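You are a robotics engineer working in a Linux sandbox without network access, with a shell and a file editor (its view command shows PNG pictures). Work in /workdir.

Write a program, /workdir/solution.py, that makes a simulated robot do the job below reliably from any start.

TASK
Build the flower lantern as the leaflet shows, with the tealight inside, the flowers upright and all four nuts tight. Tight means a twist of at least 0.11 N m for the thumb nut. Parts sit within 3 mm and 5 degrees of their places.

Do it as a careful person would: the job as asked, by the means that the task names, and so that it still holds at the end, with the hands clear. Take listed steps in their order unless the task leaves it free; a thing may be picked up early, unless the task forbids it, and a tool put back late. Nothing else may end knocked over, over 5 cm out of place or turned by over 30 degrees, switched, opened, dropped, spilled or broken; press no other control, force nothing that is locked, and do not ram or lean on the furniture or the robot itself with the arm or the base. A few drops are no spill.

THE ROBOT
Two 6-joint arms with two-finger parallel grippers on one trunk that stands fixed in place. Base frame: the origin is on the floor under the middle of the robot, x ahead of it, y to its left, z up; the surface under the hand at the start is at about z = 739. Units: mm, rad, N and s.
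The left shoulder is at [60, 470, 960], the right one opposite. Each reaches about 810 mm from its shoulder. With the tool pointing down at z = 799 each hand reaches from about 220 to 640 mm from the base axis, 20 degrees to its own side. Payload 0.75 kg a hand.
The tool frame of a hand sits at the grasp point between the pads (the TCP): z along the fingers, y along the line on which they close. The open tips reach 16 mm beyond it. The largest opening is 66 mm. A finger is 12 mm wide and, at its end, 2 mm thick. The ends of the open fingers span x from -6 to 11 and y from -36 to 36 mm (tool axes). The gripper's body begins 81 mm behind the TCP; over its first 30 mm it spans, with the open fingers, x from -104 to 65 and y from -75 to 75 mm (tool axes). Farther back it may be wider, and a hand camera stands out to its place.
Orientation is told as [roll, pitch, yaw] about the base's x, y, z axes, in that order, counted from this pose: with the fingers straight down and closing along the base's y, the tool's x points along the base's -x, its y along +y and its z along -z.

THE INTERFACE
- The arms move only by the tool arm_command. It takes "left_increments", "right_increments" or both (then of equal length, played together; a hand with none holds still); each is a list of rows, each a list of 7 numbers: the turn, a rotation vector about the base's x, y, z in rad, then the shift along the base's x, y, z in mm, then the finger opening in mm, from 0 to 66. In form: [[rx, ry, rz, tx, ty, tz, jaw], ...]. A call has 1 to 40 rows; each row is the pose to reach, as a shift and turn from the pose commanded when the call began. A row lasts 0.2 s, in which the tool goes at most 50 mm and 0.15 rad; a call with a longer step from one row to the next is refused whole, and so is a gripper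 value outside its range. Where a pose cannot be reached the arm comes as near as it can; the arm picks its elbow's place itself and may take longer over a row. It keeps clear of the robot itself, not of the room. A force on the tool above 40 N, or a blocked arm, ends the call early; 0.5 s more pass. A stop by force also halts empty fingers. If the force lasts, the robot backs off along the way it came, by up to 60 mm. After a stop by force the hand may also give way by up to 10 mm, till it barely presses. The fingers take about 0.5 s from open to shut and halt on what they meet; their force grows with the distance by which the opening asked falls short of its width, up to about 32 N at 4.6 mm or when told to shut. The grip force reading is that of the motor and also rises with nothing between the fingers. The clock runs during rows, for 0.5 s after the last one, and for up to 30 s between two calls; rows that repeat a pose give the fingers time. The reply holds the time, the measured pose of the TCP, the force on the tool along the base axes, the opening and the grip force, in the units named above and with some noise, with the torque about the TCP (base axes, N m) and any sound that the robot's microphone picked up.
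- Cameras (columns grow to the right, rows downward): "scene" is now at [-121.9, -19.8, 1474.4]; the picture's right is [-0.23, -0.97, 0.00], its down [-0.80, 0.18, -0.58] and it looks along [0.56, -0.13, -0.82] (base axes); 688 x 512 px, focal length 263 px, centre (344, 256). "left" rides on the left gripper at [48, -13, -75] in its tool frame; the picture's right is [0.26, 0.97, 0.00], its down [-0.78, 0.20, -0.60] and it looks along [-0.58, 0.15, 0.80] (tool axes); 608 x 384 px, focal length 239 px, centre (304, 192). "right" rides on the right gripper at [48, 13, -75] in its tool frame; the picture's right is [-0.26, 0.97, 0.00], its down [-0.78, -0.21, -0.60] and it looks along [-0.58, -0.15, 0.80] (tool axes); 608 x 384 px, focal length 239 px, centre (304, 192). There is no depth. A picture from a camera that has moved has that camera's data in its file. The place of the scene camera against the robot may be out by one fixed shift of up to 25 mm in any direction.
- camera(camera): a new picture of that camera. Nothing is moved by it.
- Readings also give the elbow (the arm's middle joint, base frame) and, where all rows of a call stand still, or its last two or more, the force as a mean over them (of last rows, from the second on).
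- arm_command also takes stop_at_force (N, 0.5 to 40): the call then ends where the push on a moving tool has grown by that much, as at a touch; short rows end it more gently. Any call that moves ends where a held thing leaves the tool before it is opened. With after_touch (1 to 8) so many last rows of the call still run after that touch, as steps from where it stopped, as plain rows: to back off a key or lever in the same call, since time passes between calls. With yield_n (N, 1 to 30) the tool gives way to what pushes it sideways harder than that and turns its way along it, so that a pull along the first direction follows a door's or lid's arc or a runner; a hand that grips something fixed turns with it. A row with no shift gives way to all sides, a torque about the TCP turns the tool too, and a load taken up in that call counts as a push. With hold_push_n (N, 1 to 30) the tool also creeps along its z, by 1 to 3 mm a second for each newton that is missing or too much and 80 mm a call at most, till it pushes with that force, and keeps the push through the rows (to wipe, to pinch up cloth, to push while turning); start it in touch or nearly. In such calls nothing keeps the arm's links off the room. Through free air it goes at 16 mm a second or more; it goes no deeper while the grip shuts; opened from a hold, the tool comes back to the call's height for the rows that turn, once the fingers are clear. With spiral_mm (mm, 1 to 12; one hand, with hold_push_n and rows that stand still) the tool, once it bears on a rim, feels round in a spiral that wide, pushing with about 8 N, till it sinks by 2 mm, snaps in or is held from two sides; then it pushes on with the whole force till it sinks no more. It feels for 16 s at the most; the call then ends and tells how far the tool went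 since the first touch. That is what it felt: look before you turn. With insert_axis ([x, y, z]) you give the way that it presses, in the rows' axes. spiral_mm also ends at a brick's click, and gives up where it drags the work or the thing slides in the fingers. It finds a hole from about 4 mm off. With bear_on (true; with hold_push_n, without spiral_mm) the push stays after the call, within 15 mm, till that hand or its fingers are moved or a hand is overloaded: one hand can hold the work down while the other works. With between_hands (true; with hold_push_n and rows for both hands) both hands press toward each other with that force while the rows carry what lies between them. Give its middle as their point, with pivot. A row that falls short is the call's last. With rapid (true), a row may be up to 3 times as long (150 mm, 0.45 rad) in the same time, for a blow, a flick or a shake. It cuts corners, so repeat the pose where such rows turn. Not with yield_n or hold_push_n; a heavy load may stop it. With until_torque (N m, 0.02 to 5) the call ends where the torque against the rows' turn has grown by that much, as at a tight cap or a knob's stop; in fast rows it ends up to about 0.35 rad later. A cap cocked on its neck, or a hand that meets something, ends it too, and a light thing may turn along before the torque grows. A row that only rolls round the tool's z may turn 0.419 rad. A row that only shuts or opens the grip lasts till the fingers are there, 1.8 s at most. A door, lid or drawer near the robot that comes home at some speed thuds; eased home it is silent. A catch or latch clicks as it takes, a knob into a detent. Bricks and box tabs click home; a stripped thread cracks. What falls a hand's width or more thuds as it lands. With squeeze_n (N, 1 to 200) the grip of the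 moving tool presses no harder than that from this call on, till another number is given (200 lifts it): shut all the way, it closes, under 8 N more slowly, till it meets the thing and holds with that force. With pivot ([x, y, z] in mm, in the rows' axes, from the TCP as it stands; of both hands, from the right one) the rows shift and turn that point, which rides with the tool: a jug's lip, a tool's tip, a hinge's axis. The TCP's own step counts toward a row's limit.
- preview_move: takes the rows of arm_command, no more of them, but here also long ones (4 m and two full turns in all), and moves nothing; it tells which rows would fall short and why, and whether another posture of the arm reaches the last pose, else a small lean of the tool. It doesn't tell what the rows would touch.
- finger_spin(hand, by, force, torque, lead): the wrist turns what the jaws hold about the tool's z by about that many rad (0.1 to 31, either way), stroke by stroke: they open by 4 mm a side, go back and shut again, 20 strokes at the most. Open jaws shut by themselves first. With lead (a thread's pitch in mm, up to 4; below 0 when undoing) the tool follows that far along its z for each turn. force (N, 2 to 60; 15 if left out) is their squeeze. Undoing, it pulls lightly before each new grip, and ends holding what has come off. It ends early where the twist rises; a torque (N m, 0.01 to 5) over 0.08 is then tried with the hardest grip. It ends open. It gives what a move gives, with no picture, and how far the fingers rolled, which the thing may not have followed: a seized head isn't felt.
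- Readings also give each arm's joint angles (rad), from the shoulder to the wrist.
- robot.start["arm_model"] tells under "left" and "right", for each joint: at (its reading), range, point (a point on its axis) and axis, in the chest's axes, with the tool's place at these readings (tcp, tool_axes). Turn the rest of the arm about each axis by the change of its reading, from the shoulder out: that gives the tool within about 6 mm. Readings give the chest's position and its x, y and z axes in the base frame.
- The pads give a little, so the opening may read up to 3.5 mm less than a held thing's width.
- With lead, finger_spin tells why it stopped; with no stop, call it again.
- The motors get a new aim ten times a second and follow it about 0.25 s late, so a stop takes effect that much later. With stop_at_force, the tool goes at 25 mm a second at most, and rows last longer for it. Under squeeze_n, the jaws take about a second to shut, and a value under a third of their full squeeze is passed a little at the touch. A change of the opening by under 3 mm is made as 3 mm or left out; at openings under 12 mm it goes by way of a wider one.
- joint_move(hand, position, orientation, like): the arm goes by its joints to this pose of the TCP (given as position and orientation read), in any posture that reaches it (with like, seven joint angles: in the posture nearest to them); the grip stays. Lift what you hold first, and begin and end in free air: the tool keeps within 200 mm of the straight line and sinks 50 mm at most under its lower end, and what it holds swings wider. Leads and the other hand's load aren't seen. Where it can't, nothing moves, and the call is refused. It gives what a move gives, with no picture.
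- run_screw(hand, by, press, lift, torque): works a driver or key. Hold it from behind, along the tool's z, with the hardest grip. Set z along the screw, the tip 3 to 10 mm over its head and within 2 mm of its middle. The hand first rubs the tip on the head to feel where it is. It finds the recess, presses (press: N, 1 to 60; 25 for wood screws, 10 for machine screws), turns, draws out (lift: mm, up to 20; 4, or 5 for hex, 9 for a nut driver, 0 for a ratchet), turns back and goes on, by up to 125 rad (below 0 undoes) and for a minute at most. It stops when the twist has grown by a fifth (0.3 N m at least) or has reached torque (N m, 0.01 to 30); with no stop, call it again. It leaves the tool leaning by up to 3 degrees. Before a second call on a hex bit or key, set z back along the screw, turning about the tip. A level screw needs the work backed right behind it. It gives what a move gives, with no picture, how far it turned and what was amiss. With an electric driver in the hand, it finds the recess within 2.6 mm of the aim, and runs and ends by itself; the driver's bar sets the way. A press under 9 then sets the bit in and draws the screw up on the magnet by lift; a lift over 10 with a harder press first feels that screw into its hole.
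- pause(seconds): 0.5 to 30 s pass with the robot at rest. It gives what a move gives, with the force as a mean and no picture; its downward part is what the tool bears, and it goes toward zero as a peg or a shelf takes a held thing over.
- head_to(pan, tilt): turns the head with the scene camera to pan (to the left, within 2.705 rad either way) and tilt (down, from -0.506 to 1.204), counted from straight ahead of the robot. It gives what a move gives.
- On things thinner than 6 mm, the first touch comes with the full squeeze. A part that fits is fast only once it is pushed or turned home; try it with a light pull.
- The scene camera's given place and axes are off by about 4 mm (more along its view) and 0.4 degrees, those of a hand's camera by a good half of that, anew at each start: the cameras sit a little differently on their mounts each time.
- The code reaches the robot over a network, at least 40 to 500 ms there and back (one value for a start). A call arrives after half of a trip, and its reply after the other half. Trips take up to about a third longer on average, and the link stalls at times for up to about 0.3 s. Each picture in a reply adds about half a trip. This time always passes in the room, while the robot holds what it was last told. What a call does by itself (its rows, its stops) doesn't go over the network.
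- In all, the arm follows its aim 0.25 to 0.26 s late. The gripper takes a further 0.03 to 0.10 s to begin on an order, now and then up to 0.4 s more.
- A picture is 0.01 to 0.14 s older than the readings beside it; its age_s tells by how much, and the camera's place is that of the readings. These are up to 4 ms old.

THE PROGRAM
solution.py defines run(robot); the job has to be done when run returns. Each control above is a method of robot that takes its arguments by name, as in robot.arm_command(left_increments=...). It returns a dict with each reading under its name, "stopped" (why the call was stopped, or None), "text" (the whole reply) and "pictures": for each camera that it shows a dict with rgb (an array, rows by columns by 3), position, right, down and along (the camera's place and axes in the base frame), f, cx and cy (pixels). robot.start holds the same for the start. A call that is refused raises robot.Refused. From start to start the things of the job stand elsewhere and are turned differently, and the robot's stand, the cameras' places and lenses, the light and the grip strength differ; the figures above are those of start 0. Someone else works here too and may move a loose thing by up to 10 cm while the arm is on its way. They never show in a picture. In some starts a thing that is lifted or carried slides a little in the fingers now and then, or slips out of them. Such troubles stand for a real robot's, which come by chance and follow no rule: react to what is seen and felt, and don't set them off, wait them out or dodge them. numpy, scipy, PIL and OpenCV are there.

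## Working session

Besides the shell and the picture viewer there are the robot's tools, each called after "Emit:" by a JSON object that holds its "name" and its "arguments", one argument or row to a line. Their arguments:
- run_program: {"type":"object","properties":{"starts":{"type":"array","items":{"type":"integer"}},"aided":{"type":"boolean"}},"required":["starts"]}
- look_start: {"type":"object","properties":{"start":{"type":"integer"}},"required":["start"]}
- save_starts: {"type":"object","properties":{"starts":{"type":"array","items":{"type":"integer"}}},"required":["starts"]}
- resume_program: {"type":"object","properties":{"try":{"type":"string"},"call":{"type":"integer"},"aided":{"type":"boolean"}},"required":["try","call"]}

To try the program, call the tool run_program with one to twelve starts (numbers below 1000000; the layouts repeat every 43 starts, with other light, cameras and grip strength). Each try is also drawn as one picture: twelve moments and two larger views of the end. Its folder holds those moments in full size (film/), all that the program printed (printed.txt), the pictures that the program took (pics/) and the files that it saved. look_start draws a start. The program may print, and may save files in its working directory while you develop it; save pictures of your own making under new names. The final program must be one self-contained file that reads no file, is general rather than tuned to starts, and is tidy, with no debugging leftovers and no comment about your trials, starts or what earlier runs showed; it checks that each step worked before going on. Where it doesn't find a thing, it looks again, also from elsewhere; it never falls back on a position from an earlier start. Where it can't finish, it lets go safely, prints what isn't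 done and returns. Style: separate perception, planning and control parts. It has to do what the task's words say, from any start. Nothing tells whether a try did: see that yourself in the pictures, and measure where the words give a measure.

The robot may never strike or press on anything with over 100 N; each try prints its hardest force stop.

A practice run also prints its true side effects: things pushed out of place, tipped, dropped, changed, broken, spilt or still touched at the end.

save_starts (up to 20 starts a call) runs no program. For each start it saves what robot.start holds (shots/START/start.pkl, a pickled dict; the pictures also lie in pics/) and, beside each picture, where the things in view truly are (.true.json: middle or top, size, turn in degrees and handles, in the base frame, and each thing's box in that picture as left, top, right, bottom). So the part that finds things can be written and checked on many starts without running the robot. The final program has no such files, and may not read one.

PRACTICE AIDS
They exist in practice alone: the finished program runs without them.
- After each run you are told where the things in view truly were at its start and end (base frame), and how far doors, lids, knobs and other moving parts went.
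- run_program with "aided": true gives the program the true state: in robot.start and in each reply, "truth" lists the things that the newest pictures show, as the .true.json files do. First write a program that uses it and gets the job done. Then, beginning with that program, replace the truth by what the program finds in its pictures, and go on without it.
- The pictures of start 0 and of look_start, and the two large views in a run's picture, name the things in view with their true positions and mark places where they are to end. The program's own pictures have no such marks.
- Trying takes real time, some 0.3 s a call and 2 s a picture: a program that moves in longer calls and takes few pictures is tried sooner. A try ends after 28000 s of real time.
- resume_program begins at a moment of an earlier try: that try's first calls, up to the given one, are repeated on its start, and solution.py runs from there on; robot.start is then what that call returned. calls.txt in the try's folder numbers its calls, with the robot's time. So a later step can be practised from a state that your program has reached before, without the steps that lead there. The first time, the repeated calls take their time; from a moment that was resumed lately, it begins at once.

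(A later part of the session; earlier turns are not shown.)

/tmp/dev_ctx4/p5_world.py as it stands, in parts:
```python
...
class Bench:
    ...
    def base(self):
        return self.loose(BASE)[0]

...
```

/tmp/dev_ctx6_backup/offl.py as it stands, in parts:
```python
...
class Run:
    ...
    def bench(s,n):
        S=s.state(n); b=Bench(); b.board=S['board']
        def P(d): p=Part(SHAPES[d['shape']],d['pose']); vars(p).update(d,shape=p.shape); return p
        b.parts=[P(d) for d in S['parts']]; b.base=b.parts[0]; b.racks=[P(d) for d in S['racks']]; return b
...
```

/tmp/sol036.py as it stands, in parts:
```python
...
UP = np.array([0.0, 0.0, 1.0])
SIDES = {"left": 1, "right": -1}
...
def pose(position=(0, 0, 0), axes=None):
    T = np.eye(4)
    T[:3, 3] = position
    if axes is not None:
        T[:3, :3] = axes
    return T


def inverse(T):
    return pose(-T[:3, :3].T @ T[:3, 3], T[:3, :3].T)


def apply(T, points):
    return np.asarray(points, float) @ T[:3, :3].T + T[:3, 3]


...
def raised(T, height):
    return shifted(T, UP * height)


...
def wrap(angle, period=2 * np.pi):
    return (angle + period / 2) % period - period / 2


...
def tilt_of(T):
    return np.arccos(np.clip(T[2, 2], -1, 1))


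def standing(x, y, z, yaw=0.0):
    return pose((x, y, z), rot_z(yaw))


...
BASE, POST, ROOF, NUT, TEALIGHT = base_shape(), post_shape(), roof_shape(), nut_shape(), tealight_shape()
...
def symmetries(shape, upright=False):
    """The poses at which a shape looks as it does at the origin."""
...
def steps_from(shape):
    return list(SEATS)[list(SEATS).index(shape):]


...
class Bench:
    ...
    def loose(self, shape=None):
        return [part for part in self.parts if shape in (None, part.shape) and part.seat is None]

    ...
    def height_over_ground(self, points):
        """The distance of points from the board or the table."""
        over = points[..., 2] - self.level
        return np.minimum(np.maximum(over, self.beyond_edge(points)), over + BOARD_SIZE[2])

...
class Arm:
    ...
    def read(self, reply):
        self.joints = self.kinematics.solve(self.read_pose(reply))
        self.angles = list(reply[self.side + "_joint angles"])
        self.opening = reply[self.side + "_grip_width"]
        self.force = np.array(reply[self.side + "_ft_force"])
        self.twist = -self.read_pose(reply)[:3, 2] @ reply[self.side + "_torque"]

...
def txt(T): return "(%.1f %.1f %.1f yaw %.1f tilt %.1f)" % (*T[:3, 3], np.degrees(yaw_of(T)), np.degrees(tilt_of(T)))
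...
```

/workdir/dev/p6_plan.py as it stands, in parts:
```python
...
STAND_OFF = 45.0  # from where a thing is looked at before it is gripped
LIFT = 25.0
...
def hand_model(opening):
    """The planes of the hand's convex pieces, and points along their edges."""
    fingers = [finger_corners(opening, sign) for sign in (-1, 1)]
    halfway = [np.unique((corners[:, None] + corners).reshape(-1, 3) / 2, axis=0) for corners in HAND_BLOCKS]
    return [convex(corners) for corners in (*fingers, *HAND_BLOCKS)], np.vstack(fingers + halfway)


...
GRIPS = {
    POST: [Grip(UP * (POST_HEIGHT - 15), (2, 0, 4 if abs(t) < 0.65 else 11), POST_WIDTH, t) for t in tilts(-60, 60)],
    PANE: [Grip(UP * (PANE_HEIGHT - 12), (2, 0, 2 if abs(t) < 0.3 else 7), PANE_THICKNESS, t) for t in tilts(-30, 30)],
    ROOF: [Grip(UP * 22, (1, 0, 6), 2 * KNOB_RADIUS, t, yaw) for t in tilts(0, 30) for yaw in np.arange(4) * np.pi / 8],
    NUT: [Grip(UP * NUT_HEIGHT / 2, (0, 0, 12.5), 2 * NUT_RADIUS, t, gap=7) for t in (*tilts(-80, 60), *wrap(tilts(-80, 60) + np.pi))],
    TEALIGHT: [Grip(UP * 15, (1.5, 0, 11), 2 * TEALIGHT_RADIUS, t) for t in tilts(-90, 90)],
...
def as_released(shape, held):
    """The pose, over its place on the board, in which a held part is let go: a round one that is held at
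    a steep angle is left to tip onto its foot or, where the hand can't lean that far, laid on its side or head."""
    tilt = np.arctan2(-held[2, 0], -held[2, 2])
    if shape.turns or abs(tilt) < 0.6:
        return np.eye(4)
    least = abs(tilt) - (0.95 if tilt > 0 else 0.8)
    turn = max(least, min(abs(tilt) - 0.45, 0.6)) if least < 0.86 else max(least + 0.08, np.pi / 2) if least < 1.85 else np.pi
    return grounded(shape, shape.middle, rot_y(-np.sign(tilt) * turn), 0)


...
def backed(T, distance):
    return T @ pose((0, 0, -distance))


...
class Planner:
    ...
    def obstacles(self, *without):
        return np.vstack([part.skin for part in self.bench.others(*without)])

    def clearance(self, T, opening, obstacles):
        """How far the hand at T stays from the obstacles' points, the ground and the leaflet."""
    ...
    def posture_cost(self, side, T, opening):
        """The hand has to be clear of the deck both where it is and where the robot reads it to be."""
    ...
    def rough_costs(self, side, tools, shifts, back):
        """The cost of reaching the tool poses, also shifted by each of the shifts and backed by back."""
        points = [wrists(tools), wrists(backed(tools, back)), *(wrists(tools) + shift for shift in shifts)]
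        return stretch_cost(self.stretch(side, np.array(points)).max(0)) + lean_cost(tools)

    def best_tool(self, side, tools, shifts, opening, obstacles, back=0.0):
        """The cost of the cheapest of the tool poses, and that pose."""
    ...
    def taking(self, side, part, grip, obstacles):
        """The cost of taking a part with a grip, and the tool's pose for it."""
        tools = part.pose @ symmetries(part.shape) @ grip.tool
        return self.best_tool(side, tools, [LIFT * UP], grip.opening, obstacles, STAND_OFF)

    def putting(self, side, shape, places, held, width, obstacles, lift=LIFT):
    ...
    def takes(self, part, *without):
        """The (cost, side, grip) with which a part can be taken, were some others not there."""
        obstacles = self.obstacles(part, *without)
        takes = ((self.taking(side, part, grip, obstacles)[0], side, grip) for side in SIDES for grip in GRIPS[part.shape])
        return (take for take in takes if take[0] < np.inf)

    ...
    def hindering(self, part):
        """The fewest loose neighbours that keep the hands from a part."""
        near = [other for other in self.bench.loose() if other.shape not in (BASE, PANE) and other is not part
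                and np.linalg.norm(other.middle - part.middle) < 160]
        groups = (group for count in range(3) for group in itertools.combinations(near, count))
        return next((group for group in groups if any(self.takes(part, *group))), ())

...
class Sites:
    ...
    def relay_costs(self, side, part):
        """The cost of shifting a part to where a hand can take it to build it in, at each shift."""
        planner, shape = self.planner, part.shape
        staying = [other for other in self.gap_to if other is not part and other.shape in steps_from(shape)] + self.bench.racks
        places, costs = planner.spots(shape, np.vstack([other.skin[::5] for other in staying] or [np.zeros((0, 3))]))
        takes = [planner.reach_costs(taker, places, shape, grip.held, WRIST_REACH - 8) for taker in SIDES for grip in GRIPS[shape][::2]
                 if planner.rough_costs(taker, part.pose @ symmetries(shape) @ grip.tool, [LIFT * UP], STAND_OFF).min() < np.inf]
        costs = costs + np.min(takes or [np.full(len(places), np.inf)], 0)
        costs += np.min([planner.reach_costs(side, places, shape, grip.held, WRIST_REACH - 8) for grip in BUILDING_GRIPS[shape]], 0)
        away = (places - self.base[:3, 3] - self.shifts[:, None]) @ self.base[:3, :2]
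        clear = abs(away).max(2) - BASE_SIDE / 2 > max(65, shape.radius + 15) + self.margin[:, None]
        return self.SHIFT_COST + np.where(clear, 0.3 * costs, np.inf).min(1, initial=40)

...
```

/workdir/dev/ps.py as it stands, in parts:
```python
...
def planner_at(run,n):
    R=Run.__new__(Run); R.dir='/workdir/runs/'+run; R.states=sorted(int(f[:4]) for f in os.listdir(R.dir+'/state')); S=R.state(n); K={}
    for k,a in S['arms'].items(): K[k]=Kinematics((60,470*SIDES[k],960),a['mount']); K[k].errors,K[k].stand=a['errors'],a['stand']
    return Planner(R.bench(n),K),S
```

```bash
cd /workdir; cat dev/p4_fit.py dev/p7_arm.py dev/ps.py
```

```text
# ======================================================================================
# Perception: fitting a shape to the edges in pictures
# ======================================================================================

HUE_STRESSED = 2 * np.eye(3) - np.ones((3, 3)) / 3  # so that shadows count for less


def spread_of(shift, turn):
    """Covariance of a pose from the deviations along and about the three axes."""
    return np.diag(np.r_[np.broadcast_to(shift, 3), np.broadcast_to(turn, 3)] ** 2.0)


def carried(spread, lever):
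    """The covariance of a pose whose origin lies by lever from that of the given one."""
    transfer = np.eye(6)
    transfer[:3, 3:] = np.cross(np.eye(3), lever).T
    return transfer @ spread @ transfer.T


class Fit:
    """A fitted pose and its covariance; support is the share of the expected edges that was
    found, and seen is their length in pixels."""

    def __init__(self, T, spread, support=0.0, seen=0.0):
        self.pose, self.spread, self.support, self.seen = T, spread, support, seen


def sample(image, pixels, interpolation=cv2.INTER_LINEAR):
    pixels = pixels.astype(np.float32)
    return cv2.remap(image, pixels[..., 0], pixels[..., 1], interpolation, borderMode=cv2.BORDER_REPLICATE)


def expected_edges(shape, T, view, others, held):
    """Where the view should show edges of the shape at T (in the tool's frame if it is held):
    pixels, normals, colours, whether they are outline, lengths, and slopes by a step of T."""
    frame = view.tool if held else np.eye(4)
    world = frame @ T
    eye = apply(inverse(world), view.eye)
    points, along, outward, colours = shape.outline(eye)
    pixels, depth = view.project(apply(world, points))
    keep = (depth > 30) & (sample(view.free, pixels[None], cv2.INTER_NEAREST)[0] > 0)
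    keep[keep] = ~shape.hides(points[keep], eye)
    for other in others:
        if keep.any():
            into = inverse(other.pose)
            keep[keep] = ~other.shape.hides(apply(into @ world, points[keep]), apply(into, view.eye))
    points, along, outward, colours, pixels, depth = (a[keep] for a in (points, along, outward, colours, pixels, depth))
    way = view.project(apply(world, points + along))[0] - pixels
    normals = unit(way) @ [[0, 1], [-1, 0]]
    aside = ((view.project(apply(world, points + outward))[0] - pixels) * normals).sum(1)
    normals[aside < 0] *= -1
    slant = -(normals * (pixels - view.centre)).sum(1) / view.f
    by_shift = np.c_[normals, slant] * (view.f / depth)[:, None] @ view.camera[:3, :3].T @ frame[:3, :3]
    slopes = np.c_[by_shift, np.cross(points @ T[:3, :3].T, by_shift)]
    return pixels, normals, colours, outward.any(1), np.linalg.norm(way, axis=1) * shape.spacing, slopes


def edges_across(view, pixels, normals, colours, is_outline, reach, count):
    """Offsets and strengths of the likeliest edges along each normal."""
    offsets = np.arange(-reach - 1.5, reach + 1.6, 0.5)
    places = pixels[:, None] + offsets[:, None] * normals[:, None]
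    along = (normals @ [[0, 1], [-1, 0]])[:, None]
    image = view.rgb.astype(np.float32)
    profile = sum(sample(image, places + k * along, cv2.INTER_CUBIC) for k in (-0.9, 0, 0.9)) / 3
    change = np.linalg.norm((profile[:, 2:] - profile[:, :-2]) @ HUE_STRESSED, axis=2)
    own = np.zeros(places.shape[:2])
    for colour in np.unique(colours):
        own[colours == colour] = sample(view.colours[colour], places[colours == colour]) / 255
    before, here, after = change[:, 1:-3], change[:, 2:-2], change[:, 3:-1]
    contrast = here / (profile[:, 3:-3].mean(2) + 25)
    inner, outer = own[:, :-6], own[:, 6:]
    plain = (colours == COLOURS.index("any"))[:, None]
    suits = np.where(is_outline[:, None], inner * (1 - 0.5 * outer * ~plain), 0.6 * np.maximum(inner, outer))
    strengths = contrast ** 2 / (contrast ** 2 + 0.15 ** 2) * (0.1 + 0.9 * suits) * ((here >= before) & (here > after))
    strengths *= sample(view.free, places[:, 3:-3], cv2.INTER_NEAREST)
    peaks = offsets[3:-3] + 0.25 * (before - after) / np.minimum(before - 2 * here + after, -1e-6)
    best = np.argsort(-strengths, axis=1)[:, :count]
    return np.take_along_axis(peaks, best, 1), np.take_along_axis(strengths, best, 1)


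def group_edges(members, T, view, others, held):
    """expected_edges of several parts whose poses are given in the frame T."""
    placed, rows = [Part(member.shape, T @ member.pose) for member in members], []
    for part in placed:
        *row, slopes = expected_edges(part.shape, part.pose, view, [*others, *(p for p in placed if p is not part)], held)
        slopes[:, 3:] += np.cross(part.pose[:3, 3] - T[:3, 3], slopes[:, :3])
        rows.append((*row, slopes))
    return [np.concatenate(column) for column in zip(*rows)]


def fit_shape(shape, guess, spread, views, others=(), held=False, riders=()):
    """The pose near the guess at which the edges of the shape, and of the parts that ride on it,
    lie best on those in the views.

    A seventh unknown, by how many pixels outlines seem too wide, is fitted along.
    """
    members = [Part(shape, np.eye(4)), *riders]
    prior = np.zeros((7, 7))
    prior[:6, :6], prior[6, 6] = spread + 1e-10 * np.eye(6), 0.2 ** 2
    firmness, T = np.linalg.inv(prior), guess
    for wide in (True, False, False):
        rows = []
        for view in views:
            pixels, normals, colours, is_outline, lengths, slopes = group_edges(members, T, view, others, held)
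            if len(pixels) >= 8:
                doubt = np.sqrt(np.percentile((slopes @ spread * slopes).sum(1), 90))
                reach = np.clip(round(2.5 * doubt), 3, 28) if wide else 3
                lengths = np.minimum(lengths, 3.0)
                rows.append((np.c_[slopes, is_outline], lengths, lengths / max(6.0, lengths.sum() / 80), np.full(len(pixels), reach),
                             *edges_across(view, pixels, normals, colours, is_outline, reach, 5 if wide else 3)))
        if not rows:
            return Fit(guess, spread)
        slopes, lengths, weights, reach, peaks, strengths = (np.concatenate(column) for column in zip(*rows))
        back = np.r_[difference(guess, T), 0]
        steps, blurs = np.zeros((1, 7)), (0.9, 0.7, 0.6, 0.6)

        def matches(blur):
            misses = peaks.astype(np.float32) - (steps @ slopes.T).astype(np.float32)[..., None]
            return strengths.astype(np.float32) * np.exp(-0.5 * np.minimum((misses / np.float32(blur)) ** 2, 50))

        def best(blur, count):
            gain = np.log1p(matches(blur).max(2) / 0.2) @ weights
            return steps[np.argsort(0.5 * ((steps - back) @ firmness * (steps - back)).sum(1) - gain)[:count]]

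        if wide:
            blur = max(1.0, np.median(reach) / 6)
            draws = np.random.default_rng(0).normal(size=(int(np.clip(4e5 / len(peaks), 60, 40 * np.median(reach))), 7))
            steps = np.vstack([steps, 1.2 * draws @ np.linalg.cholesky(prior).T])
            steps, blurs = best(blur, 10), np.geomspace(blur, 0.7, 8)
        for blur in blurs:
            shares = matches(blur)
            shares = shares / (shares.sum(2, keepdims=True) + 0.15) * (weights / (0.6 * blur) ** 2)[:, None]
            normal = (slopes.T * shares.sum(2)[:, None]) @ slopes + firmness
            steps = np.linalg.solve(normal, ((shares * peaks).sum(2) @ slopes + firmness @ back)[..., None])[..., 0]
        steps = best(0.7, 1)
        T = moved(T, steps[0, :6])
    found = np.minimum(matches(0.8)[0].max(1) / 0.4, 1)
    counts = lengths * (0.4 + 0.6 * slopes[:, 6])
    return Fit(T, np.linalg.inv(normal[0])[:6, :6], found @ counts / counts.sum(), lengths.sum())


def fit_racked(guess, shift, views, others):
    """Fits a pane that stands on its edge in a rack, where it may lean either way."""
    own = np.kron(np.eye(2), levelled(guess)[:3, :3])
    spread = own @ spread_of([shift, shift / 2, 0.7], [0.025, 0.003, 0.015]) @ own.T
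    guesses = [levelled(guess) @ pose(axes=rot_x(lean)) for lean in (0.075, -0.075, 0)]
    return max((fit_shape(PANE, T, spread, views, others) for T in guesses), key=lambda fit: fit.support)


def fit_nut_on_rod(guess, views, others):
    """Fits a nut on its rod, which the last stroke may have drawn aside."""
    best = Fit(guess, None)
    for shift in np.vstack([np.zeros(3), 4.5 * ring_directions(6)]):
        fit = fit_shape(NUT, shifted(guess, shift), spread_of([1.5, 1.5, 1], [0.002, 0.002, 1e-4]), views, others)
        best = max(best, fit, key=lambda fit: fit.support)
        if best.support > 0.6:
            break
    return best


def fit_held(shape, held, view, pivoted=False):
    """Fits a part in the tool's frame; between the pads it may have slid down, or turned if it was pushed.
    Where that doesn't explain the view, the part is looked for farther off."""
    pads = np.array([2.0, 0.0, 8.0])
    down = unit(-view.tool[2, :3] * [1, 0, 1])

    def search(best, spread, margin, *offsets):
        for turn, aside, slide in itertools.product(*offsets):
            guess = pose(pads + slide * down + [aside, 0, 0], rot_y(turn)) @ pose(-pads) @ held
            fit = fit_shape(shape, guess, carried(spread, guess[:3, 3] - pads), [view], held=True)
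            if best is None or fit.support > best.support + margin:
                best = fit
            if best.support > 0.9:
                break
        return best

    spread = spread_of([0.5, 0.3, 0.5], [0.004, 0.03 if pivoted else 0.003 if shape is NUT else 0.015, 0.02 if shape is ROOF else 0.004])
    spread[:3, :3] += 2.5 ** 2 * np.outer(down, down)
    near = search(None, spread, 0.08, (0, -0.1, 0.1, -0.2, 0.2) if pivoted else (0,), (0,), (0, 6, 12))
    if near.support > (0.72 if shape is PANE else 0.55) or shape is NUT:
        return near
    far = search(None, spread + spread_of([2.5, 0, 1.5], [0, 0.035, 0]), 0.02, (0, -0.1, 0.1), (0, -7, 7), (0, 9, -7))
    return far if far.support > near.support + 0.12 else near


def signs_of_reversal(view, T):
    """Above 0 if the view shows a nut to be the other way up than at T, below 0 if it is that way up,
    and 0 if neither face is seen well. Only the underside, which takes the thread, is countersunk."""
    facing = unit(apply(inverse(T), view.eye) - NUT.middle)[2]
    if abs(facing) < 0.5:
        return 0.0
    centres, image = box(*[np.linspace(-0.6, 0.6, 7)] * 2, (NUT_HEIGHT * (facing > 0),)), view.rgb.astype(np.float32)

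    def rim(radius):
        inner, outer = (sample(image, view.project(apply(T, centres[:, None] + r * ring_directions(32)))[0], cv2.INTER_CUBIC)
                        for r in (radius - 0.3, radius + 0.3))
        return np.median(np.linalg.norm(outer - inner, axis=2), axis=1).max()

    countersunk = (rim(NUT_COUNTERSINK) - rim(NUT_COUNTERSINK + 1.5)) / (rim(NUT_BORE) + 1e-3)
    return np.sign(facing) * (min(countersunk, 1.0) - 0.5)


# ======================================================================================
# Control: one arm
# ======================================================================================

class Arm:
    """Moves a tool to true poses, making up for the sag and the friction of the arm's joints."""

    # A joint rests at its command plus its sag, give or take its friction; both grow with the weight's lever.
    SAG = np.array([0, 15.5, 7.4, 45, 22, 0]) / 1000
    FRICTION = np.array([2.6, 6.2, 6.1, 1.4, 2.9, 3.7]) / 1000
    LOAD_FRICTION = np.array([0, 8.6, 0.8, 3, 3.8, 0]) / 1000

    def __init__(self, robot, side):
        self.robot, self.side = robot, side
        mount = inverse(self.read_pose(robot.start)) @ camera_pose(robot.start["pictures"][side])
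        self.kinematics = Kinematics((60, 470 * SIDES[side], 960), mount)
        self.bias = np.zeros(6)    # what the commands need besides, learnt on the way
        self.balance = np.ones(3)  # the camera's white balance
        self.jaw = FULL_OPENING
        self.read(robot.start)
        self.order = self.read_pose(robot.start)  # the commanded pose

    def read_pose(self, reply):
        return pose(reply[self.side + "_position"], tool_axes(*reply[self.side + "_orientation"]))

    def read(self, reply):
        self.joints = self.kinematics.solve(self.read_pose(reply))
        self.angles = list(reply[self.side + "_joint angles"])
        self.opening = reply[self.side + "_grip_width"]
        self.force = np.array(reply[self.side + "_ft_force"])
        self.twist = -self.read_pose(reply)[:3, 2] @ reply[self.side + "_torque"]

    @property
    def tool(self):
        return self.kinematics.true_tool(self.joints)

    @property
    def command(self):
        return self.kinematics.solve(self.order)

    def look(self):
        view = View(self.robot.camera(camera=self.side)["pictures"][self.side], self.side, self.kinematics, self.opening)
        view.balance = self.balance
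        return view

    def band(self, q):
        """The middle and the half width of the commands under which the joints rest at q."""
        levers = self.kinematics.weight_arms(q + self.kinematics.errors[:6])
        return q - self.SAG * levers + self.bias, self.FRICTION + self.LOAD_FRICTION * abs(levers)

    def strain(self):
        """Where each command stands in its band: beyond -1 and 1 the joint pushes against something."""
        middle, half = self.band(self.joints)
        return (self.command - middle) / half

    def take_charge(self):
        """Commands the arm to stay where it is, so that the commanded pose is known exactly."""
        self.order = self.kinematics.forward(self.band(self.joints)[0])
        position, orientation = self.order[:3, 3], Rotation.from_matrix(self.order[:3, :3] @ POINTING_DOWN).as_euler("xyz")
        try:
            self.read(self.robot.joint_move(hand=self.side, position=position.tolist(), orientation=orientation.tolist(), like=self.angles))
        except self.robot.Refused as refusal:
            print(f"The {self.side} arm keeps its command: {refusal}")

    def postures(self, poses):
        postures = [self.kinematics.reading_for(T) for T in poses]
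        if any(q is None for q in postures):
            raise Trouble(f"a pose is out of the {self.side} arm's reach")
        return postures

    def commands(self, postures, speed):
        """Commanded joint angles, row by row, that lead the joints through the postures."""
        stations, strain = [self.taut(postures[0] - self.joints)], self.strain().clip(-1, 1)
        for before, q in zip([self.joints, *postures], postures):
            strain = np.where(abs(q - before) > 4e-4, np.sign(q - before), strain)
            middle, half = self.band(q)
            stations.append(middle + strain * half)
        fine = np.vstack([stations[0], *(np.linspace(a, b, 2 + int(abs(b - a).max() / 0.05))[1:]
                                         for a, b in zip(stations, stations[1:]))])
        tools = [self.kinematics.forward(q) for q in fine]
        steps = np.array([difference(b, a) for a, b in zip(tools, tools[1:])])
        cost = np.maximum(np.linalg.norm(steps[:, :3], axis=1) / (0.2 * speed), np.linalg.norm(steps[:, 3:], axis=1) / 0.135)
        reached = np.r_[0, np.cumsum(cost + 1e-9)]
        marks = np.linspace(0, reached[-1], int(reached[-1]) + 2)
        if len(marks) > 2:
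            marks = np.insert(marks, -1, 0.25 * marks[-2] + 0.75 * marks[-1])
        rows = np.array([np.interp(marks[1:], reached, column) for column in fine.T]).T
        return np.vstack([self.ramp(stations[0]), rows]) if abs(stations[0] - self.command).max() > 0.003 else rows

    def taut(self, step):
        """The command at which no joint has moved yet, but all are about to make their step."""
        middle, half = self.band(self.joints)
        slack = (abs(step) > 4e-4) & (np.sign(step) * self.strain() < 0.8)
        return np.where(slack, middle + 0.8 * np.sign(step) * half, self.command)

    def ramp(self, command):
        """Commanded joint angles, row by row, that lead straight to a command."""
        return np.linspace(self.command, command, 2 + int(abs(command - self.command).max() / 0.04))[1:]

    def play(self, poses, **options):
        """Commands the poses, one a row, in one call; tells why it was stopped, if it was."""
        steps = [difference(T, self.order) for T in poses]
        for before, step in zip(steps, steps[1:]):
            if before[3:] @ step[3:] < -1:  # past half a turn
                step[3:] -= 2 * np.pi * unit(step[3:])
        rows = [[*map(float, step[3:]), *map(float, step[:3]), float(self.jaw)] for step in steps]
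        reply = self.robot.arm_command(**{self.side + "_increments": rows}, **options)
        self.read(reply)
        self.order = poses[-1]
        stopped = "out of reach" if "out of reach" in reply["text"] else reply["stopped"]
        if stopped:
            self.take_charge()
        return stopped

    def send(self, commands, bearing=False):
        """Plays commanded joint angles; bearing tells that the tool may press on something at their end."""
        before, passed = self.joints, np.vstack([self.command, commands])
        for first in range(0, len(commands), 38):
            stopped = self.play([self.kinematics.forward(q) for q in commands[first:first + 38]])
            if stopped:
                raise Trouble(f"the {self.side} arm was stopped: {stopped}")
        if not bearing:
            went, last, strain = self.joints - before, passed[-1] - passed[max(len(passed) - 3, 0)], self.strain()
            expected = np.where((abs(went) > 0.004) & (went * last > 0), np.sign(went), strain.clip(-1, 1))
            self.bias += 0.3 * ((strain - expected) * self.band(self.joints)[1]).clip(-0.01, 0.01)

    def relax(self):
        """Takes back what the commands lie beyond the thing that the tool bears on."""
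        middle, half = self.band(self.joints)
        self.play([self.kinematics.forward(q) for q in self.ramp(middle + 0.5 * half * self.strain().clip(-1, 1))])

    def roll(self, angle, pace=0.4, sink=0.0, **options):
        """Turns the wrist alone, by pace a row, while the command sinks by sink."""
        shares = np.linspace(0, 1, 2 + int(abs(angle) / pace))[1:]
        return self.play([raised(self.order @ pose(axes=rot_z(share * angle)), -share * sink) for share in shares], **options)

    def set_jaw(self, opening, **options):
        self.jaw = float(np.clip(opening, 0, FULL_OPENING))
        self.roll(0, **options)

    def follow(self, poses, speed=200, bearing=False):
        self.send(self.commands(self.postures(poses), speed), bearing)

    def line(self, T, speed=100, bearing=False):
        self.follow(between(self.tool, T), speed, bearing)

    def miss(self, T, point):
        """By what shift of the point (given in the tool's frame) and what turn the tool misses T."""
        return difference(T @ pose(point), self.tool @ pose(point))

    def settle(self, T, point=(0, 0, 0), across=0.5, along=1.5, angle=0.012, tries=4, bearing=False):
        """Nudges the joints until the point lies within across (level) and along (in height) of its place."""
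        allowed = np.array([across, across, along, angle, angle, angle])
        for k in range(tries):
            miss = self.miss(T, point)
            if np.hypot(*miss[:2]) < across and (abs(miss) < allowed).all() or (miss[2] < -1 and self.force[2] > 9):
                break
            self.nudge(miss * (1 if k < 2 else 0.6), point, allowed, bearing)

    def nudge(self, miss, point, allowed, bearing):
        """One small step, preferring joints that need not turn back."""
        q = self.joints + self.kinematics.deviation(self.joints)
        slopes = self.kinematics.jacobian(q, apply(self.kinematics.forward(q), point)) / allowed[:, None]
        half, strain, best = self.band(self.joints)[1], self.strain().clip(-1, 1), (np.inf, None)
        for used in np.array(list(itertools.product((True, False), repeat=6))[:-1]):
            step, part = np.zeros(6), slopes[:, used]
            step[used] = np.linalg.solve(part.T @ part + np.eye(used.sum()) / 0.1 ** 2, part.T @ (miss / allowed))
            scatter = (0.2 * half.clip(max=0.006) + 0.12 * half * abs(np.sign(step) - strain)) * used * np.linalg.norm(slopes, axis=0)
            best = min(best, (((slopes @ step - miss / allowed) ** 2).sum() + scatter @ scatter, step), key=lambda pair: pair[0])
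        step = best[1]
        change = step + half * np.where(step != 0, np.sign(step) - strain, 0)
        self.send(self.ramp(self.command + change), bearing)
# offline planner on a saved state
exec(open('/workdir/dev/offl.py').read())
def planner_at(run,n):
    R=Run.__new__(Run); R.dir='/workdir/runs/'+run; R.states=sorted(int(f[:4]) for f in os.listdir(R.dir+'/state')); S=R.state(n); K={}
    for k,a in S['arms'].items(): K[k]=Kinematics((60,470*SIDES[k],960),a['mount']); K[k].errors,K[k].stand=a['errors'],a['stand']
    return Planner(R.bench(n),K),S
```

```bash
cd /workdir; export OMP_NUM_THREADS=1 OPENBLAS_NUM_THREADS=1; grep -n "SHIFT\|BUILD\|DRAG\|TROUBLE\|rouble" runs/038_start195/log.txt | cut -c1-150 | tail -22; cat > /tmp/d195.py <<'E'
exec(open('/workdir/dev/ps.py').read())
P,S=planner_at('038_start195',491)
print(S.keys())
print({k:(v if not isinstance(v,dict) else list(v.keys())) for k,v in S['arms'].items()})
for p in P.bench.parts: print(p.shape.name,p.seat,txt(p.pose))
E
python3 /tmp/d195.py
```

```text
39:  62   79 DRAG (419.7 -21.1 748.3 yaw -0.1 tilt 0.2) [-100.   20.    0.] 6 of 6 left [-40.  40.  65.] 10
64:  83  130 SHIFT tealight (528.6 -111.6 745.5 yaw 0.5 tilt 18.4) -> (249.0 -275.7 747.9 yaw -0.2 tilt 0.0) right -20 4.5
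78: 104  165 BUILD tealight (248.4 -277.0 748.1 yaw 45.1 tilt 0.0) seat 0 right 0
101: 125  191 BUILD post (470.9 253.9 747.5 yaw 89.7 tilt 0.2) seat 3 left 20
131: 160  234 BUILD post (470.8 181.7 747.4 yaw -0.2 tilt 0.2) seat 2 left 15
161: 192  270 BUILD post (395.7 254.0 747.4 yaw 90.0 tilt 0.1) seat 0 left 0
191: 221  304 BUILD post (395.3 181.8 747.3 yaw 90.1 tilt 0.1) seat 1 left 0
221: 251  340 BUILD pane (439.3 -307.8 748.2 yaw -0.1 tilt 2.1) seat 0 right 10
248: 280  377 BUILD pane (439.3 -251.4 748.3 yaw -0.1 tilt 2.4) seat 3 right 15
281: 310  416 BUILD pane (439.3 -195.6 749.2 yaw 0.1 tilt 2.1) seat 1 right 0
308: 336  450 BUILD pane (439.6 -139.3 749.0 yaw -0.1 tilt 2.4) seat 2 right 0
335: 363  483 BUILD roof (300.7 280.5 748.4 yaw 18.7 tilt 0.2) seat 0 left 5
358: 388  515 BUILD nut (374.5 -118.8 748.8 yaw -0.0 tilt 1.9) seat 3 right 0
431: 481  634 SHIFT nut (528.6 -253.9 746.7 yaw 4.0 tilt 79.3) -> (460.0 83.7 747.9 yaw -0.2 tilt 0.0) right -80 12.3
440: 491  659 TROUBLE <run_path>.Trouble: no place was found for the nut ['work', 'step', 'step', 'go_on_with', 'set_down']
444: 550  743 TROUBLE <run_path>.Trouble: no place was found for the nut ['work', 'step', 'step', 'go_on_with', 'set_down']
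448: 608  825 TROUBLE <run_path>.Trouble: no place was found for the nut ['work', 'step', 'step', 'go_on_with', 'set_down']
452: 666  908 TROUBLE <run_path>.Trouble: no place was found for the nut ['work', 'step', 'step', 'go_on_with', 'set_down']
dict_keys(['board', 'parts', 'racks', 'top', 'arms'])
{'left': ['mount', 'errors', 'stand', 'bias', 'jaw', 'balance', 'order', 'part', 'held', 'grip'], 'right': ['mount', 'errors', 'stand', 'bias', 'jaw', 'balance', 'order', 'part', 'held', 'grip']}
base None (329.84 -6.23 748.99 yaw 19.11 tilt 0.54)
roof 0 (330.81 -6.44 854.98 yaw 19.11 tilt 0.54)
post 0 (354.66 44.64 762.86 yaw 19.11 tilt 0.54)
post 3 (380.86 -30.95 762.47 yaw 19.11 tilt 0.54)
post 2 (305.27 -57.15 763.11 yaw 19.11 tilt 0.54)
post 1 (279.07 18.44 763.51 yaw 19.11 tilt 0.54)
pane 2 (343.12 -44.06 768.79 yaw -160.89 tilt 0.54)
pane 1 (292.23 -19.36 769.31 yaw 109.11 tilt 0.54)
pane 0 (316.92 31.53 769.18 yaw 19.11 tilt 0.54)
pane 3 (367.81 6.83 768.66 yaw -70.89 tilt 0.54)
nut None (528.99 -252.05 775.30 yaw -176.09 tilt 87.25)
nut 3 (381.77 -31.14 860.97 yaw 19.12 tilt 0.89)
nut None (527.33 -299.11 747.13 yaw 6.24 tilt 82.88)
nut None (215.43 -114.03 745.08 yaw 0.20 tilt 44.07)
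tealight 0 (330.02 -6.27 768.99 yaw 19.11 tilt 0.54)
```

```bash
cd /workdir; export OMP_NUM_THREADS=1 OPENBLAS_NUM_THREADS=1; sed -n 428,441p runs/038_start195/log.txt | cut -c1-150; cat > /tmp/d195.py <<'E'
exec(open('/workdir/dev/ps.py').read())
P,S=planner_at('038_start195',491)
a=S['arms']['right']
held=a['held']; print(a['part'],a['grip'])
np.set_printoptions(precision=3,suppress=True)
print(held, P.bench.level)
print('tilt',np.degrees(np.arctan2(-held[2,0],-held[2,2])))
r=as_released(NUT,held); print(r, np.degrees(tilt_of(r)))
nut=[p for p in P.bench.parts if p.shape is NUT and p.pose[2,3]>770 and p.seat is None][0]
place=standing(460,83.7,747.9,0)
tools=place@symmetries(NUT,True)@r@inverse(held)
print('lean',np.degrees(np.arccos(-tools[0,2,2])), tools[0][:3,3])
ob=P.obstacles(nut)
for T in tools[::3]:
    print(P.rough_costs('right',T[None],[LIFT*UP],0),P.posture_cost('right',T,28),P.clearance(T,28,ob))
E
python3 /tmp/d195.py
```

```text
 481  634    lantern (329.8 -6.2 749.0 yaw 19.1 tilt 0.5) [  1.2   3.3  -0.5  -1.1  15.5 -81.1] 0.74 1198
 481  634         true [335.0, -5.0, 810.0] -71.0 0 mine-true [-4.6 -1.3 -1.5]
 481  634 sites 6.8 [(330, -6)]
 481  634 SHIFT nut (528.6 -253.9 746.7 yaw 4.0 tilt 79.3) -> (460.0 83.7 747.9 yaw -0.2 tilt 0.0) right -80 12.3
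 484  652    locate nut (526.7 -253.8 747.4 yaw 1.5 tilt 87.8) [ -1.9   0.1   0.7  -4.2 148.9 -46.3] 0.56 260
 484  652         true [538.0, -252.0, 751.0] -89.0 90 mine-true [-5.6 -1.6 -3.4]
 487  656    at grip [-0.1 -0.7  0.4 -1.1  0.5  0.2]
 488  657    width 17.0
 489  657    gripped [ 0.2 -0.6 -0.8 -0.1  0.6 10.8] 0.69 166
 491  659    held [  0.1   0.1  -0.2   0.    0.1 -10.4] 0.65 166
 491  659         true [540.0, -251.0, 777.0] -89.0 89 mine-true [-5.4 -1.1 -1.3]
 491  659    reversal -0.73
 491  659 TROUBLE <run_path>.Trouble: no place was found for the nut ['work', 'step', 'step', 'go_on_with', 'set_down']
 550  743    lantern (330.1 -5.2 749.0 yaw 19.2 tilt 0.4) [ 0.3  1.   0.1 -0.1 -3.3  2. ] 0.79 8631
10 0
[[-0.025 -0.     1.    -5.772]
 [ 0.001  1.     0.    -0.522]
 [-1.     0.001 -0.025 10.912]
 [ 0.     0.     0.     1.   ]] 747.902437073469
tilt 88.54660442870119
[[ 0.825  0.    -0.565  3.247]
 [ 0.     1.     0.     0.   ]
 [ 0.565  0.     0.825  5.151]
 [ 0.     0.     0.     1.   ]] 34.37746770784939
lean 54.16916584518973 [468.716  84.207 764.119]
[inf] inf -77.14993895296953
[inf] inf -41.6334744947963
[inf] inf -55.654824715569134
[inf] inf -55.654824715569134
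[inf] inf -55.654824715569134
[5.586] inf -55.654824715569134
[5.917] 0.8098239491089444 -55.654824715569134
[inf] inf -42.80628792276735
```

```bash
cd /workdir; export OMP_NUM_THREADS=1 OPENBLAS_NUM_THREADS=1; cat > /tmp/d195.py <<'E'
exec(open('/workdir/dev/ps.py').read())
np.set_printoptions(precision=2,suppress=True)
for sh in (NUT,TEALIGHT):
  for g in GRIPS[sh]:
    r=as_released(sh,g.held); T=r@g.tool
    pts=apply(T,hand_model(28)[1]); k=pts[:,2].argmin()
    print(sh.name,round(np.degrees(g.tilt)), round(np.degrees(np.arctan2(-g.held[2,0],-g.held[2,2]))),'turn %.0f lean %.0f low %.1f'%(np.degrees(tilt_of(r)),np.degrees(np.arccos(-T[2,2])),pts[k,2]),hand_model(28)[1][k], 'body low %.1f'%pts[hand_model(28)[1][:,2]<-60,2].min()) if abs(wrap(g.tilt,np.pi))>0.6 else None
E
python3 /tmp/d195.py
```

```text
nut -80 80 turn 34 lean 46 low 5.1 [-110.  -28.  -93.] body low 5.1
nut -70 70 turn 34 lean 36 low 6.5 [ -1. -14.  16.] body low 31.6
nut -60 60 turn 34 lean 26 low 6.3 [ -1. -14.  16.] body low 57.0
nut -50 50 turn 24 lean 26 low 5.2 [ -1. -14.  16.] body low 55.9
nut -40 40 turn 14 lean 26 low 3.9 [ -1. -14.  16.] body low 54.6
nut 40 -40 turn 14 lean 26 low 1.7 [  6. -14.  16.] body low 55.3
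nut 50 -50 turn 24 lean 26 low 3.0 [  6. -14.  16.] body low 56.6
nut 60 -60 turn 34 lean 26 low 4.1 [  6. -14.  16.] body low 57.7
nut 100 -100 turn 90 lean 10 low 5.5 [  6. -14.  16.] body low 81.9
nut 110 -110 turn 90 lean 20 low 4.7 [  6. -14.  16.] body low 67.2
nut 120 -120 turn 90 lean 30 low 4.0 [  6. -14.  16.] body low 50.7
nut 130 -130 turn 90 lean 40 low 3.5 [  6. -14.  16.] body low 32.9
nut 140 -140 turn 99 lean 41 low 4.1 [  6. -14.  16.] body low 31.3
nut -140 140 turn 90 lean 50 low -6.0 [-110.  -28.  -93.] body low -6.0
nut -130 130 turn 90 lean 40 low 6.7 [ -1. -14.  16.] body low 20.1
nut -120 120 turn 90 lean 30 low 6.5 [ -1. -14.  16.] body low 46.4
tealight -90 90 turn 36 lean 54 low -7.0 [-110.  -28.  -93.] body low -7.0
tealight -80 80 turn 34 lean 46 low 16.1 [-110.  -28.  -93.] body low 16.1
tealight -70 70 turn 34 lean 36 low 17.5 [ -1. -14.  16.] body low 42.6
tealight -60 60 turn 34 lean 26 low 17.4 [ -1. -14.  16.] body low 68.2
tealight -50 50 turn 24 lean 26 low 15.8 [ -1. -14.  16.] body low 66.6
tealight -40 40 turn 14 lean 26 low 13.6 [ -1. -14.  16.] body low 64.3
tealight 40 -40 turn 14 lean 26 low 12.7 [  6. -14.  16.] body low 66.3
tealight 50 -50 turn 24 lean 26 low 15.0 [  6. -14.  16.] body low 68.6
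tealight 60 -60 turn 34 lean 26 low 16.6 [  6. -14.  16.] body low 70.2
tealight 70 -70 turn 34 lean 36 low 16.4 [  6. -14.  16.] body low 53.6
tealight 80 -80 turn 34 lean 46 low 16.4 [  6. -14.  16.] body low 35.8
tealight 90 -90 turn 44 lean 46 low 17.3 [  6. -14.  16.] body low 36.3
```

```bash
cd /workdir; export OMP_NUM_THREADS=1 OPENBLAS_NUM_THREADS=1; cat > /tmp/e1.py <<'E'
from dev.sub import sub
sub('p6_plan.py',"least = abs(tilt) - (0.95 if tilt > 0 else 0.8)","least = abs(tilt) - 0.78")
sub('p6_plan.py','''        tools = part.pose @ symmetries(part.shape) @ grip.tool
        return self.best_tool(side, tools, [LIFT * UP], grip.opening, obstacles, STAND_OFF)
''','''        sunk = min(0, self.bench.height_over_ground(part.skin).min())  # the two cameras don't quite agree on heights
        tools = raised(part.pose, -sunk) @ symmetries(part.shape) @ grip.tool
        cost, tool = self.best_tool(side, tools, [LIFT * UP], grip.opening, obstacles, STAND_OFF)
        return cost, None if tool is None else raised(tool, sunk)
''')
sub('p6_plan.py',"if other is not part and other.shape in steps_from(shape)] + self.bench.racks","if other.shape in steps_from(shape)[1:]] + self.bench.racks")
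E
PYTHONPATH=$PYTHONPATH:/workdir python3 /tmp/e1.py
grep -n "SHIFT\|BUILD\|DRAG\|TROUBLE\|sites" runs/038_start121/log.txt | cut -c1-150 | tail -22; cat > /tmp/d121.py <<'E'
exec(open('/workdir/dev/ps.py').read())
P,S=planner_at('038_start121',62)
for p in P.bench.parts: print(p.shape.name,p.seat,txt(p.pose))
print(txt(P.bench.board))
t=P.bench.loose(TEALIGHT)[0]
print([(round(c,1),s,round(np.degrees(g.tilt))) for c,s,g in P.takes(t)])
print(P.hindering(t))
P,S=planner_at('038_start96',902)
for n in P.bench.loose(NUT): print(txt(n.pose),[(round(c,1),s,round(np.degrees(g.tilt))) for c,s,g in P.takes(n)][:5])
E
python3 /tmp/d121.py
```

```text
108: 148  263 SHIFT nut (454.7 -61.7 746.9 yaw 0.0 tilt 1.2) -> (348.7 -270.7 746.5 yaw -0.3 tilt 0.0) right 0 5.1
122: 168  301 sites 7.6 [(341, 87), (341, 87), (341, -53), (341, -53), (341, -53)]
123: 168  301 sites 7.9 [(341, -53), (341, -53), (341, -53), (341, -53), (341, -53)]
124: 168  301 DRAG (340.7 87.4 746.1 yaw 37.0 tilt 0.1) [   0. -140.    0.] 8 of 8 right [-40. -40.  65.] 10
153: 194  338 sites 4.7 [(340, -50), (340, -50), (340, -50), (340, -50), (340, -50)]
154: 194  338 sites 22.8 [(340, 10), (340, 10), (340, -110), (340, -110), (340, -110)]
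155: 194  338 DRAG (339.5 -50.5 745.4 yaw 50.4 tilt 0.2) [ 0. 60.  0.] 4 of 4 left [40. 40. 65.] 0
172: 217  376 sites 7.0 [(338, 7), (338, 7), (338, -53), (338, -53), (338, -53)]
173: 217  376 sites 7.6 [(338, -53), (338, -53), (338, -53), (338, -53), (338, -53)]
174: 217  376 DRAG (338.5 7.0 746.2 yaw 43.9 tilt 0.1) [  0. -60.   0.] 4 of 4 right [-40. -40.  65.] 0
191: 235  406 sites 4.3 [(338, -50), (338, -50), (338, -50), (338, -50), (338, -50)]
192: 235  406 sites 22.7 [(338, 10), (338, 10), (358, -110), (358, -110), (358, -110)]
193: 235  406 TROUBLE <run_path>.Trouble: no place for the lantern lets the hands build in the tealight ['work', 'step', 'step', 'move_lantern']
209: 294  509 sites 4.4 [(337, -50), (337, -50), (337, -50), (337, -50), (337, -50)]
210: 294  509 sites 22.7 [(337, 10), (337, 10), (357, -110), (357, -110), (357, -110)]
211: 294  509 TROUBLE <run_path>.Trouble: no place for the lantern lets the hands build in the tealight ['work', 'step', 'step', 'move_lantern']
227: 352  616 sites 4.4 [(338, -50), (338, -50), (338, -50), (338, -50), (338, -50)]
228: 352  616 sites 22.7 [(338, 10), (338, 10), (358, -110), (358, -110), (358, -110)]
229: 352  616 TROUBLE <run_path>.Trouble: no place for the lantern lets the hands build in the tealight ['work', 'step', 'step', 'move_lantern']
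245: 410  723 sites 4.3 [(337, -50), (337, -50), (337, -50), (337, -50), (337, -50)]
246: 410  723 sites 22.7 [(337, 10), (337, 10), (357, -110), (357, -110), (357, -110)]
247: 410  723 TROUBLE <run_path>.Trouble: no place for the lantern lets the hands build in the tealight ['work', 'step', 'step', 'move_lantern']
base None (478.75 127.42 746.40 yaw -16.03 tilt 0.14)
roof None (304.24 77.11 747.22 yaw 8.12 tilt 0.06)
post None (526.67 303.40 746.44 yaw 89.88 tilt 0.33)
post None (451.52 303.76 746.36 yaw 89.92 tilt 0.23)
post None (526.32 231.33 746.42 yaw 90.08 tilt 0.33)
post None (451.36 231.81 746.13 yaw 89.90 tilt 0.26)
pane None (494.52 -201.60 746.78 yaw -0.24 tilt 2.16)
pane None (494.68 -145.26 746.74 yaw -0.16 tilt 2.45)
pane None (494.12 -257.92 746.56 yaw -0.19 tilt 1.92)
pane None (494.85 -89.70 746.69 yaw -0.29 tilt 2.10)
nut None (378.13 -203.89 747.38 yaw 0.00 tilt 0.47)
nut None (324.18 -217.83 747.05 yaw -0.00 tilt 0.96)
nut None (454.71 -61.67 746.87 yaw 0.00 tilt 1.17)
nut None (398.30 -125.07 747.31 yaw 0.01 tilt 1.78)
tealight None (576.31 -50.05 746.73 yaw 0.37 tilt 26.64)
(425.17 28.94 746.52 yaw -0.28 tilt 0.00)
[]
()
(460.77 -148.05 748.36 yaw 0.01 tilt 0.13) [(np.float64(4.5), 'right', -40), (np.float64(3.5), 'right', -30), (np.float64(2.7), 'right', -20), (np.float64(2.0), 'right', -10), (np.float64(1.7), 'right', -5)]
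(336.45 -10.10 748.02 yaw 89.81 tilt 0.09) [(np.float64(4.2), 'left', -30), (np.float64(2.9), 'left', -20), (np.float64(2.4), 'left', -10), (np.float64(2.2), 'left', -5), (np.float64(1.7), 'left', 0)]
```

```bash
cd /workdir; export OMP_NUM_THREADS=1 OPENBLAS_NUM_THREADS=1; grep -n "SHIFT\|BUILD\|DRAG\|TROUBLE\|sites" runs/038_start121/log.txt | cut -c1-150 | head -9; cat > /tmp/d121.py <<'E'
exec(open('/workdir/dev/ps.py').read())
np.set_printoptions(precision=1,suppress=True)
for call in (62,294):
  P,S=planner_at('038_start121',call)
  t=P.bench.loose(TEALIGHT)[0]
  print(txt(t.pose),t.pose[:3,2]*100, [txt(r.pose) for r in P.bench.racks][:1], txt(P.bench.base.pose))
  ob=P.obstacles(t)
  for side in SIDES:
    for g in GRIPS[TEALIGHT]:
        tools=t.pose@symmetries(TEALIGHT)@g.tool
        c=P.rough_costs(side,tools,[LIFT*UP],STAND_OFF)
        out=[]
        for k in np.argsort(c)[:6]:
            if c[k]<np.inf:
                T=tools[k]
                out.append('%.1f/%.1f/%.0f'%(c[k],max(P.posture_cost(side,U,g.opening) for U in (T,backed(T,45),raised(T,25))),min(P.clearance(backed(T,d),g.opening,ob) for d in (0,22,45))))
        if out and (call==294): print(side,round(np.degrees(g.tilt)),out)
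E
python3 /tmp/d121.py; ls runs/038_start121/ runs/038_start121/film | head -30
```

```text
19:  62  100 sites 22.3 [(479, 127), (479, 127), (339, -13), (339, -13), (339, -13)]
20:  62  100 sites 22.6 [(339, -13), (339, -13), (339, -13), (339, -13), (339, -13)]
21:  62  100 SHIFT roof (304.2 77.1 747.2 yaw 8.1 tilt 0.1) -> (321.6 314.4 746.5 yaw -0.3 tilt 0.0) left 0 0.6
34:  79  154 sites 16.2 [(479, 127), (479, 127), (339, -13), (339, -13), (339, -13)]
35:  79  154 sites 16.6 [(339, -13), (339, -13), (339, -13), (339, -13), (339, -13)]
36:  79  154 SHIFT nut (398.3 -125.1 747.3 yaw 0.0 tilt 1.8) -> (288.7 -270.4 746.5 yaw -0.3 tilt 0.0) right 0 2.5
50:  97  187 sites 11.8 [(479, 127), (479, 127), (339, -33), (339, -33), (339, -33)]
51:  97  187 sites 13.3 [(339, -13), (339, -13), (339, -13), (339, -13), (339, -13)]
52:  97  187 DRAG (478.7 127.4 746.4 yaw -16.0 tilt 0.1) [-140. -140.    0.] 8 of 8 left [-40. -40.  65.] 10
(576.31 -50.05 746.73 yaw 0.37 tilt 26.64) [44.8 -0.5 89.4] ['(494.52 -201.60 746.52 yaw -0.24 tilt 0.00)'] (478.75 127.42 746.40 yaw -16.03 tilt 0.14)
(577.10 -50.36 746.39 yaw 0.39 tilt 25.47) [43.  -0.1 90.3] ['(494.52 -201.60 746.52 yaw -0.24 tilt 0.00)'] (337.41 -50.21 746.85 yaw 45.06 tilt 0.16)
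left -80 ['7.4/inf/-89', '7.9/inf/-122']
left -70 ['6.9/inf/-12', '7.0/inf/-48', '9.5/inf/-89']
left 70 ['7.1/inf/11', '7.2/inf/15', '9.7/inf/-16']
left 80 ['7.5/inf/-7', '8.0/inf/-35']
right -80 ['5.7/0.8/-51', '5.9/1.1/-67', '6.5/inf/-91', '7.6/1.9/-124']
right -70 ['4.0/0.8/-22', '4.3/0.7/-21', '4.6/inf/-16', '5.5/1.3/-50', '6.7/1.1/-92']
right -60 ['2.5/0.9/-23', '3.0/inf/-16', '3.8/1.1/-23', '4.4/1.3/-11', '5.1/1.0/-23', '8.9/inf/-55']
right -50 ['2.5/inf/-13', '3.2/1.0/-17', '3.2/1.2/-23', '5.5/6.1/-21']
right 50 ['2.7/0.0/-12', '3.4/0.1/-14', '3.4/0.0/-12', '5.8/8.0/-12']
right 60 ['2.6/0.2/-16', '3.0/0.0/-13', '3.8/0.4/-21', '4.6/1.4/-11', '5.1/0.6/-15', '9.1/inf/-20']
right 70 ['4.0/0.7/-22', '4.4/0.6/-12', '4.6/inf/-16', '5.5/1.4/-24', '6.7/1.2/-23']
right 80 ['5.8/1.0/-13', '5.9/1.7/-25', '6.5/inf/-18', '7.6/2.6/-37']
runs/038_start121/:
calls.pkl
calls.txt
dbg
film
film.png
log.txt
pics
printed.txt
solution.py
state

runs/038_start121/film:
00_0s.png
01_24s.png
02_51s.png
03_82s.png
04_142s.png
05_183s.png
06_229s.png
07_288s.png
08_367s.png
09_492s.png
10_631s.png
11_745s.png
```

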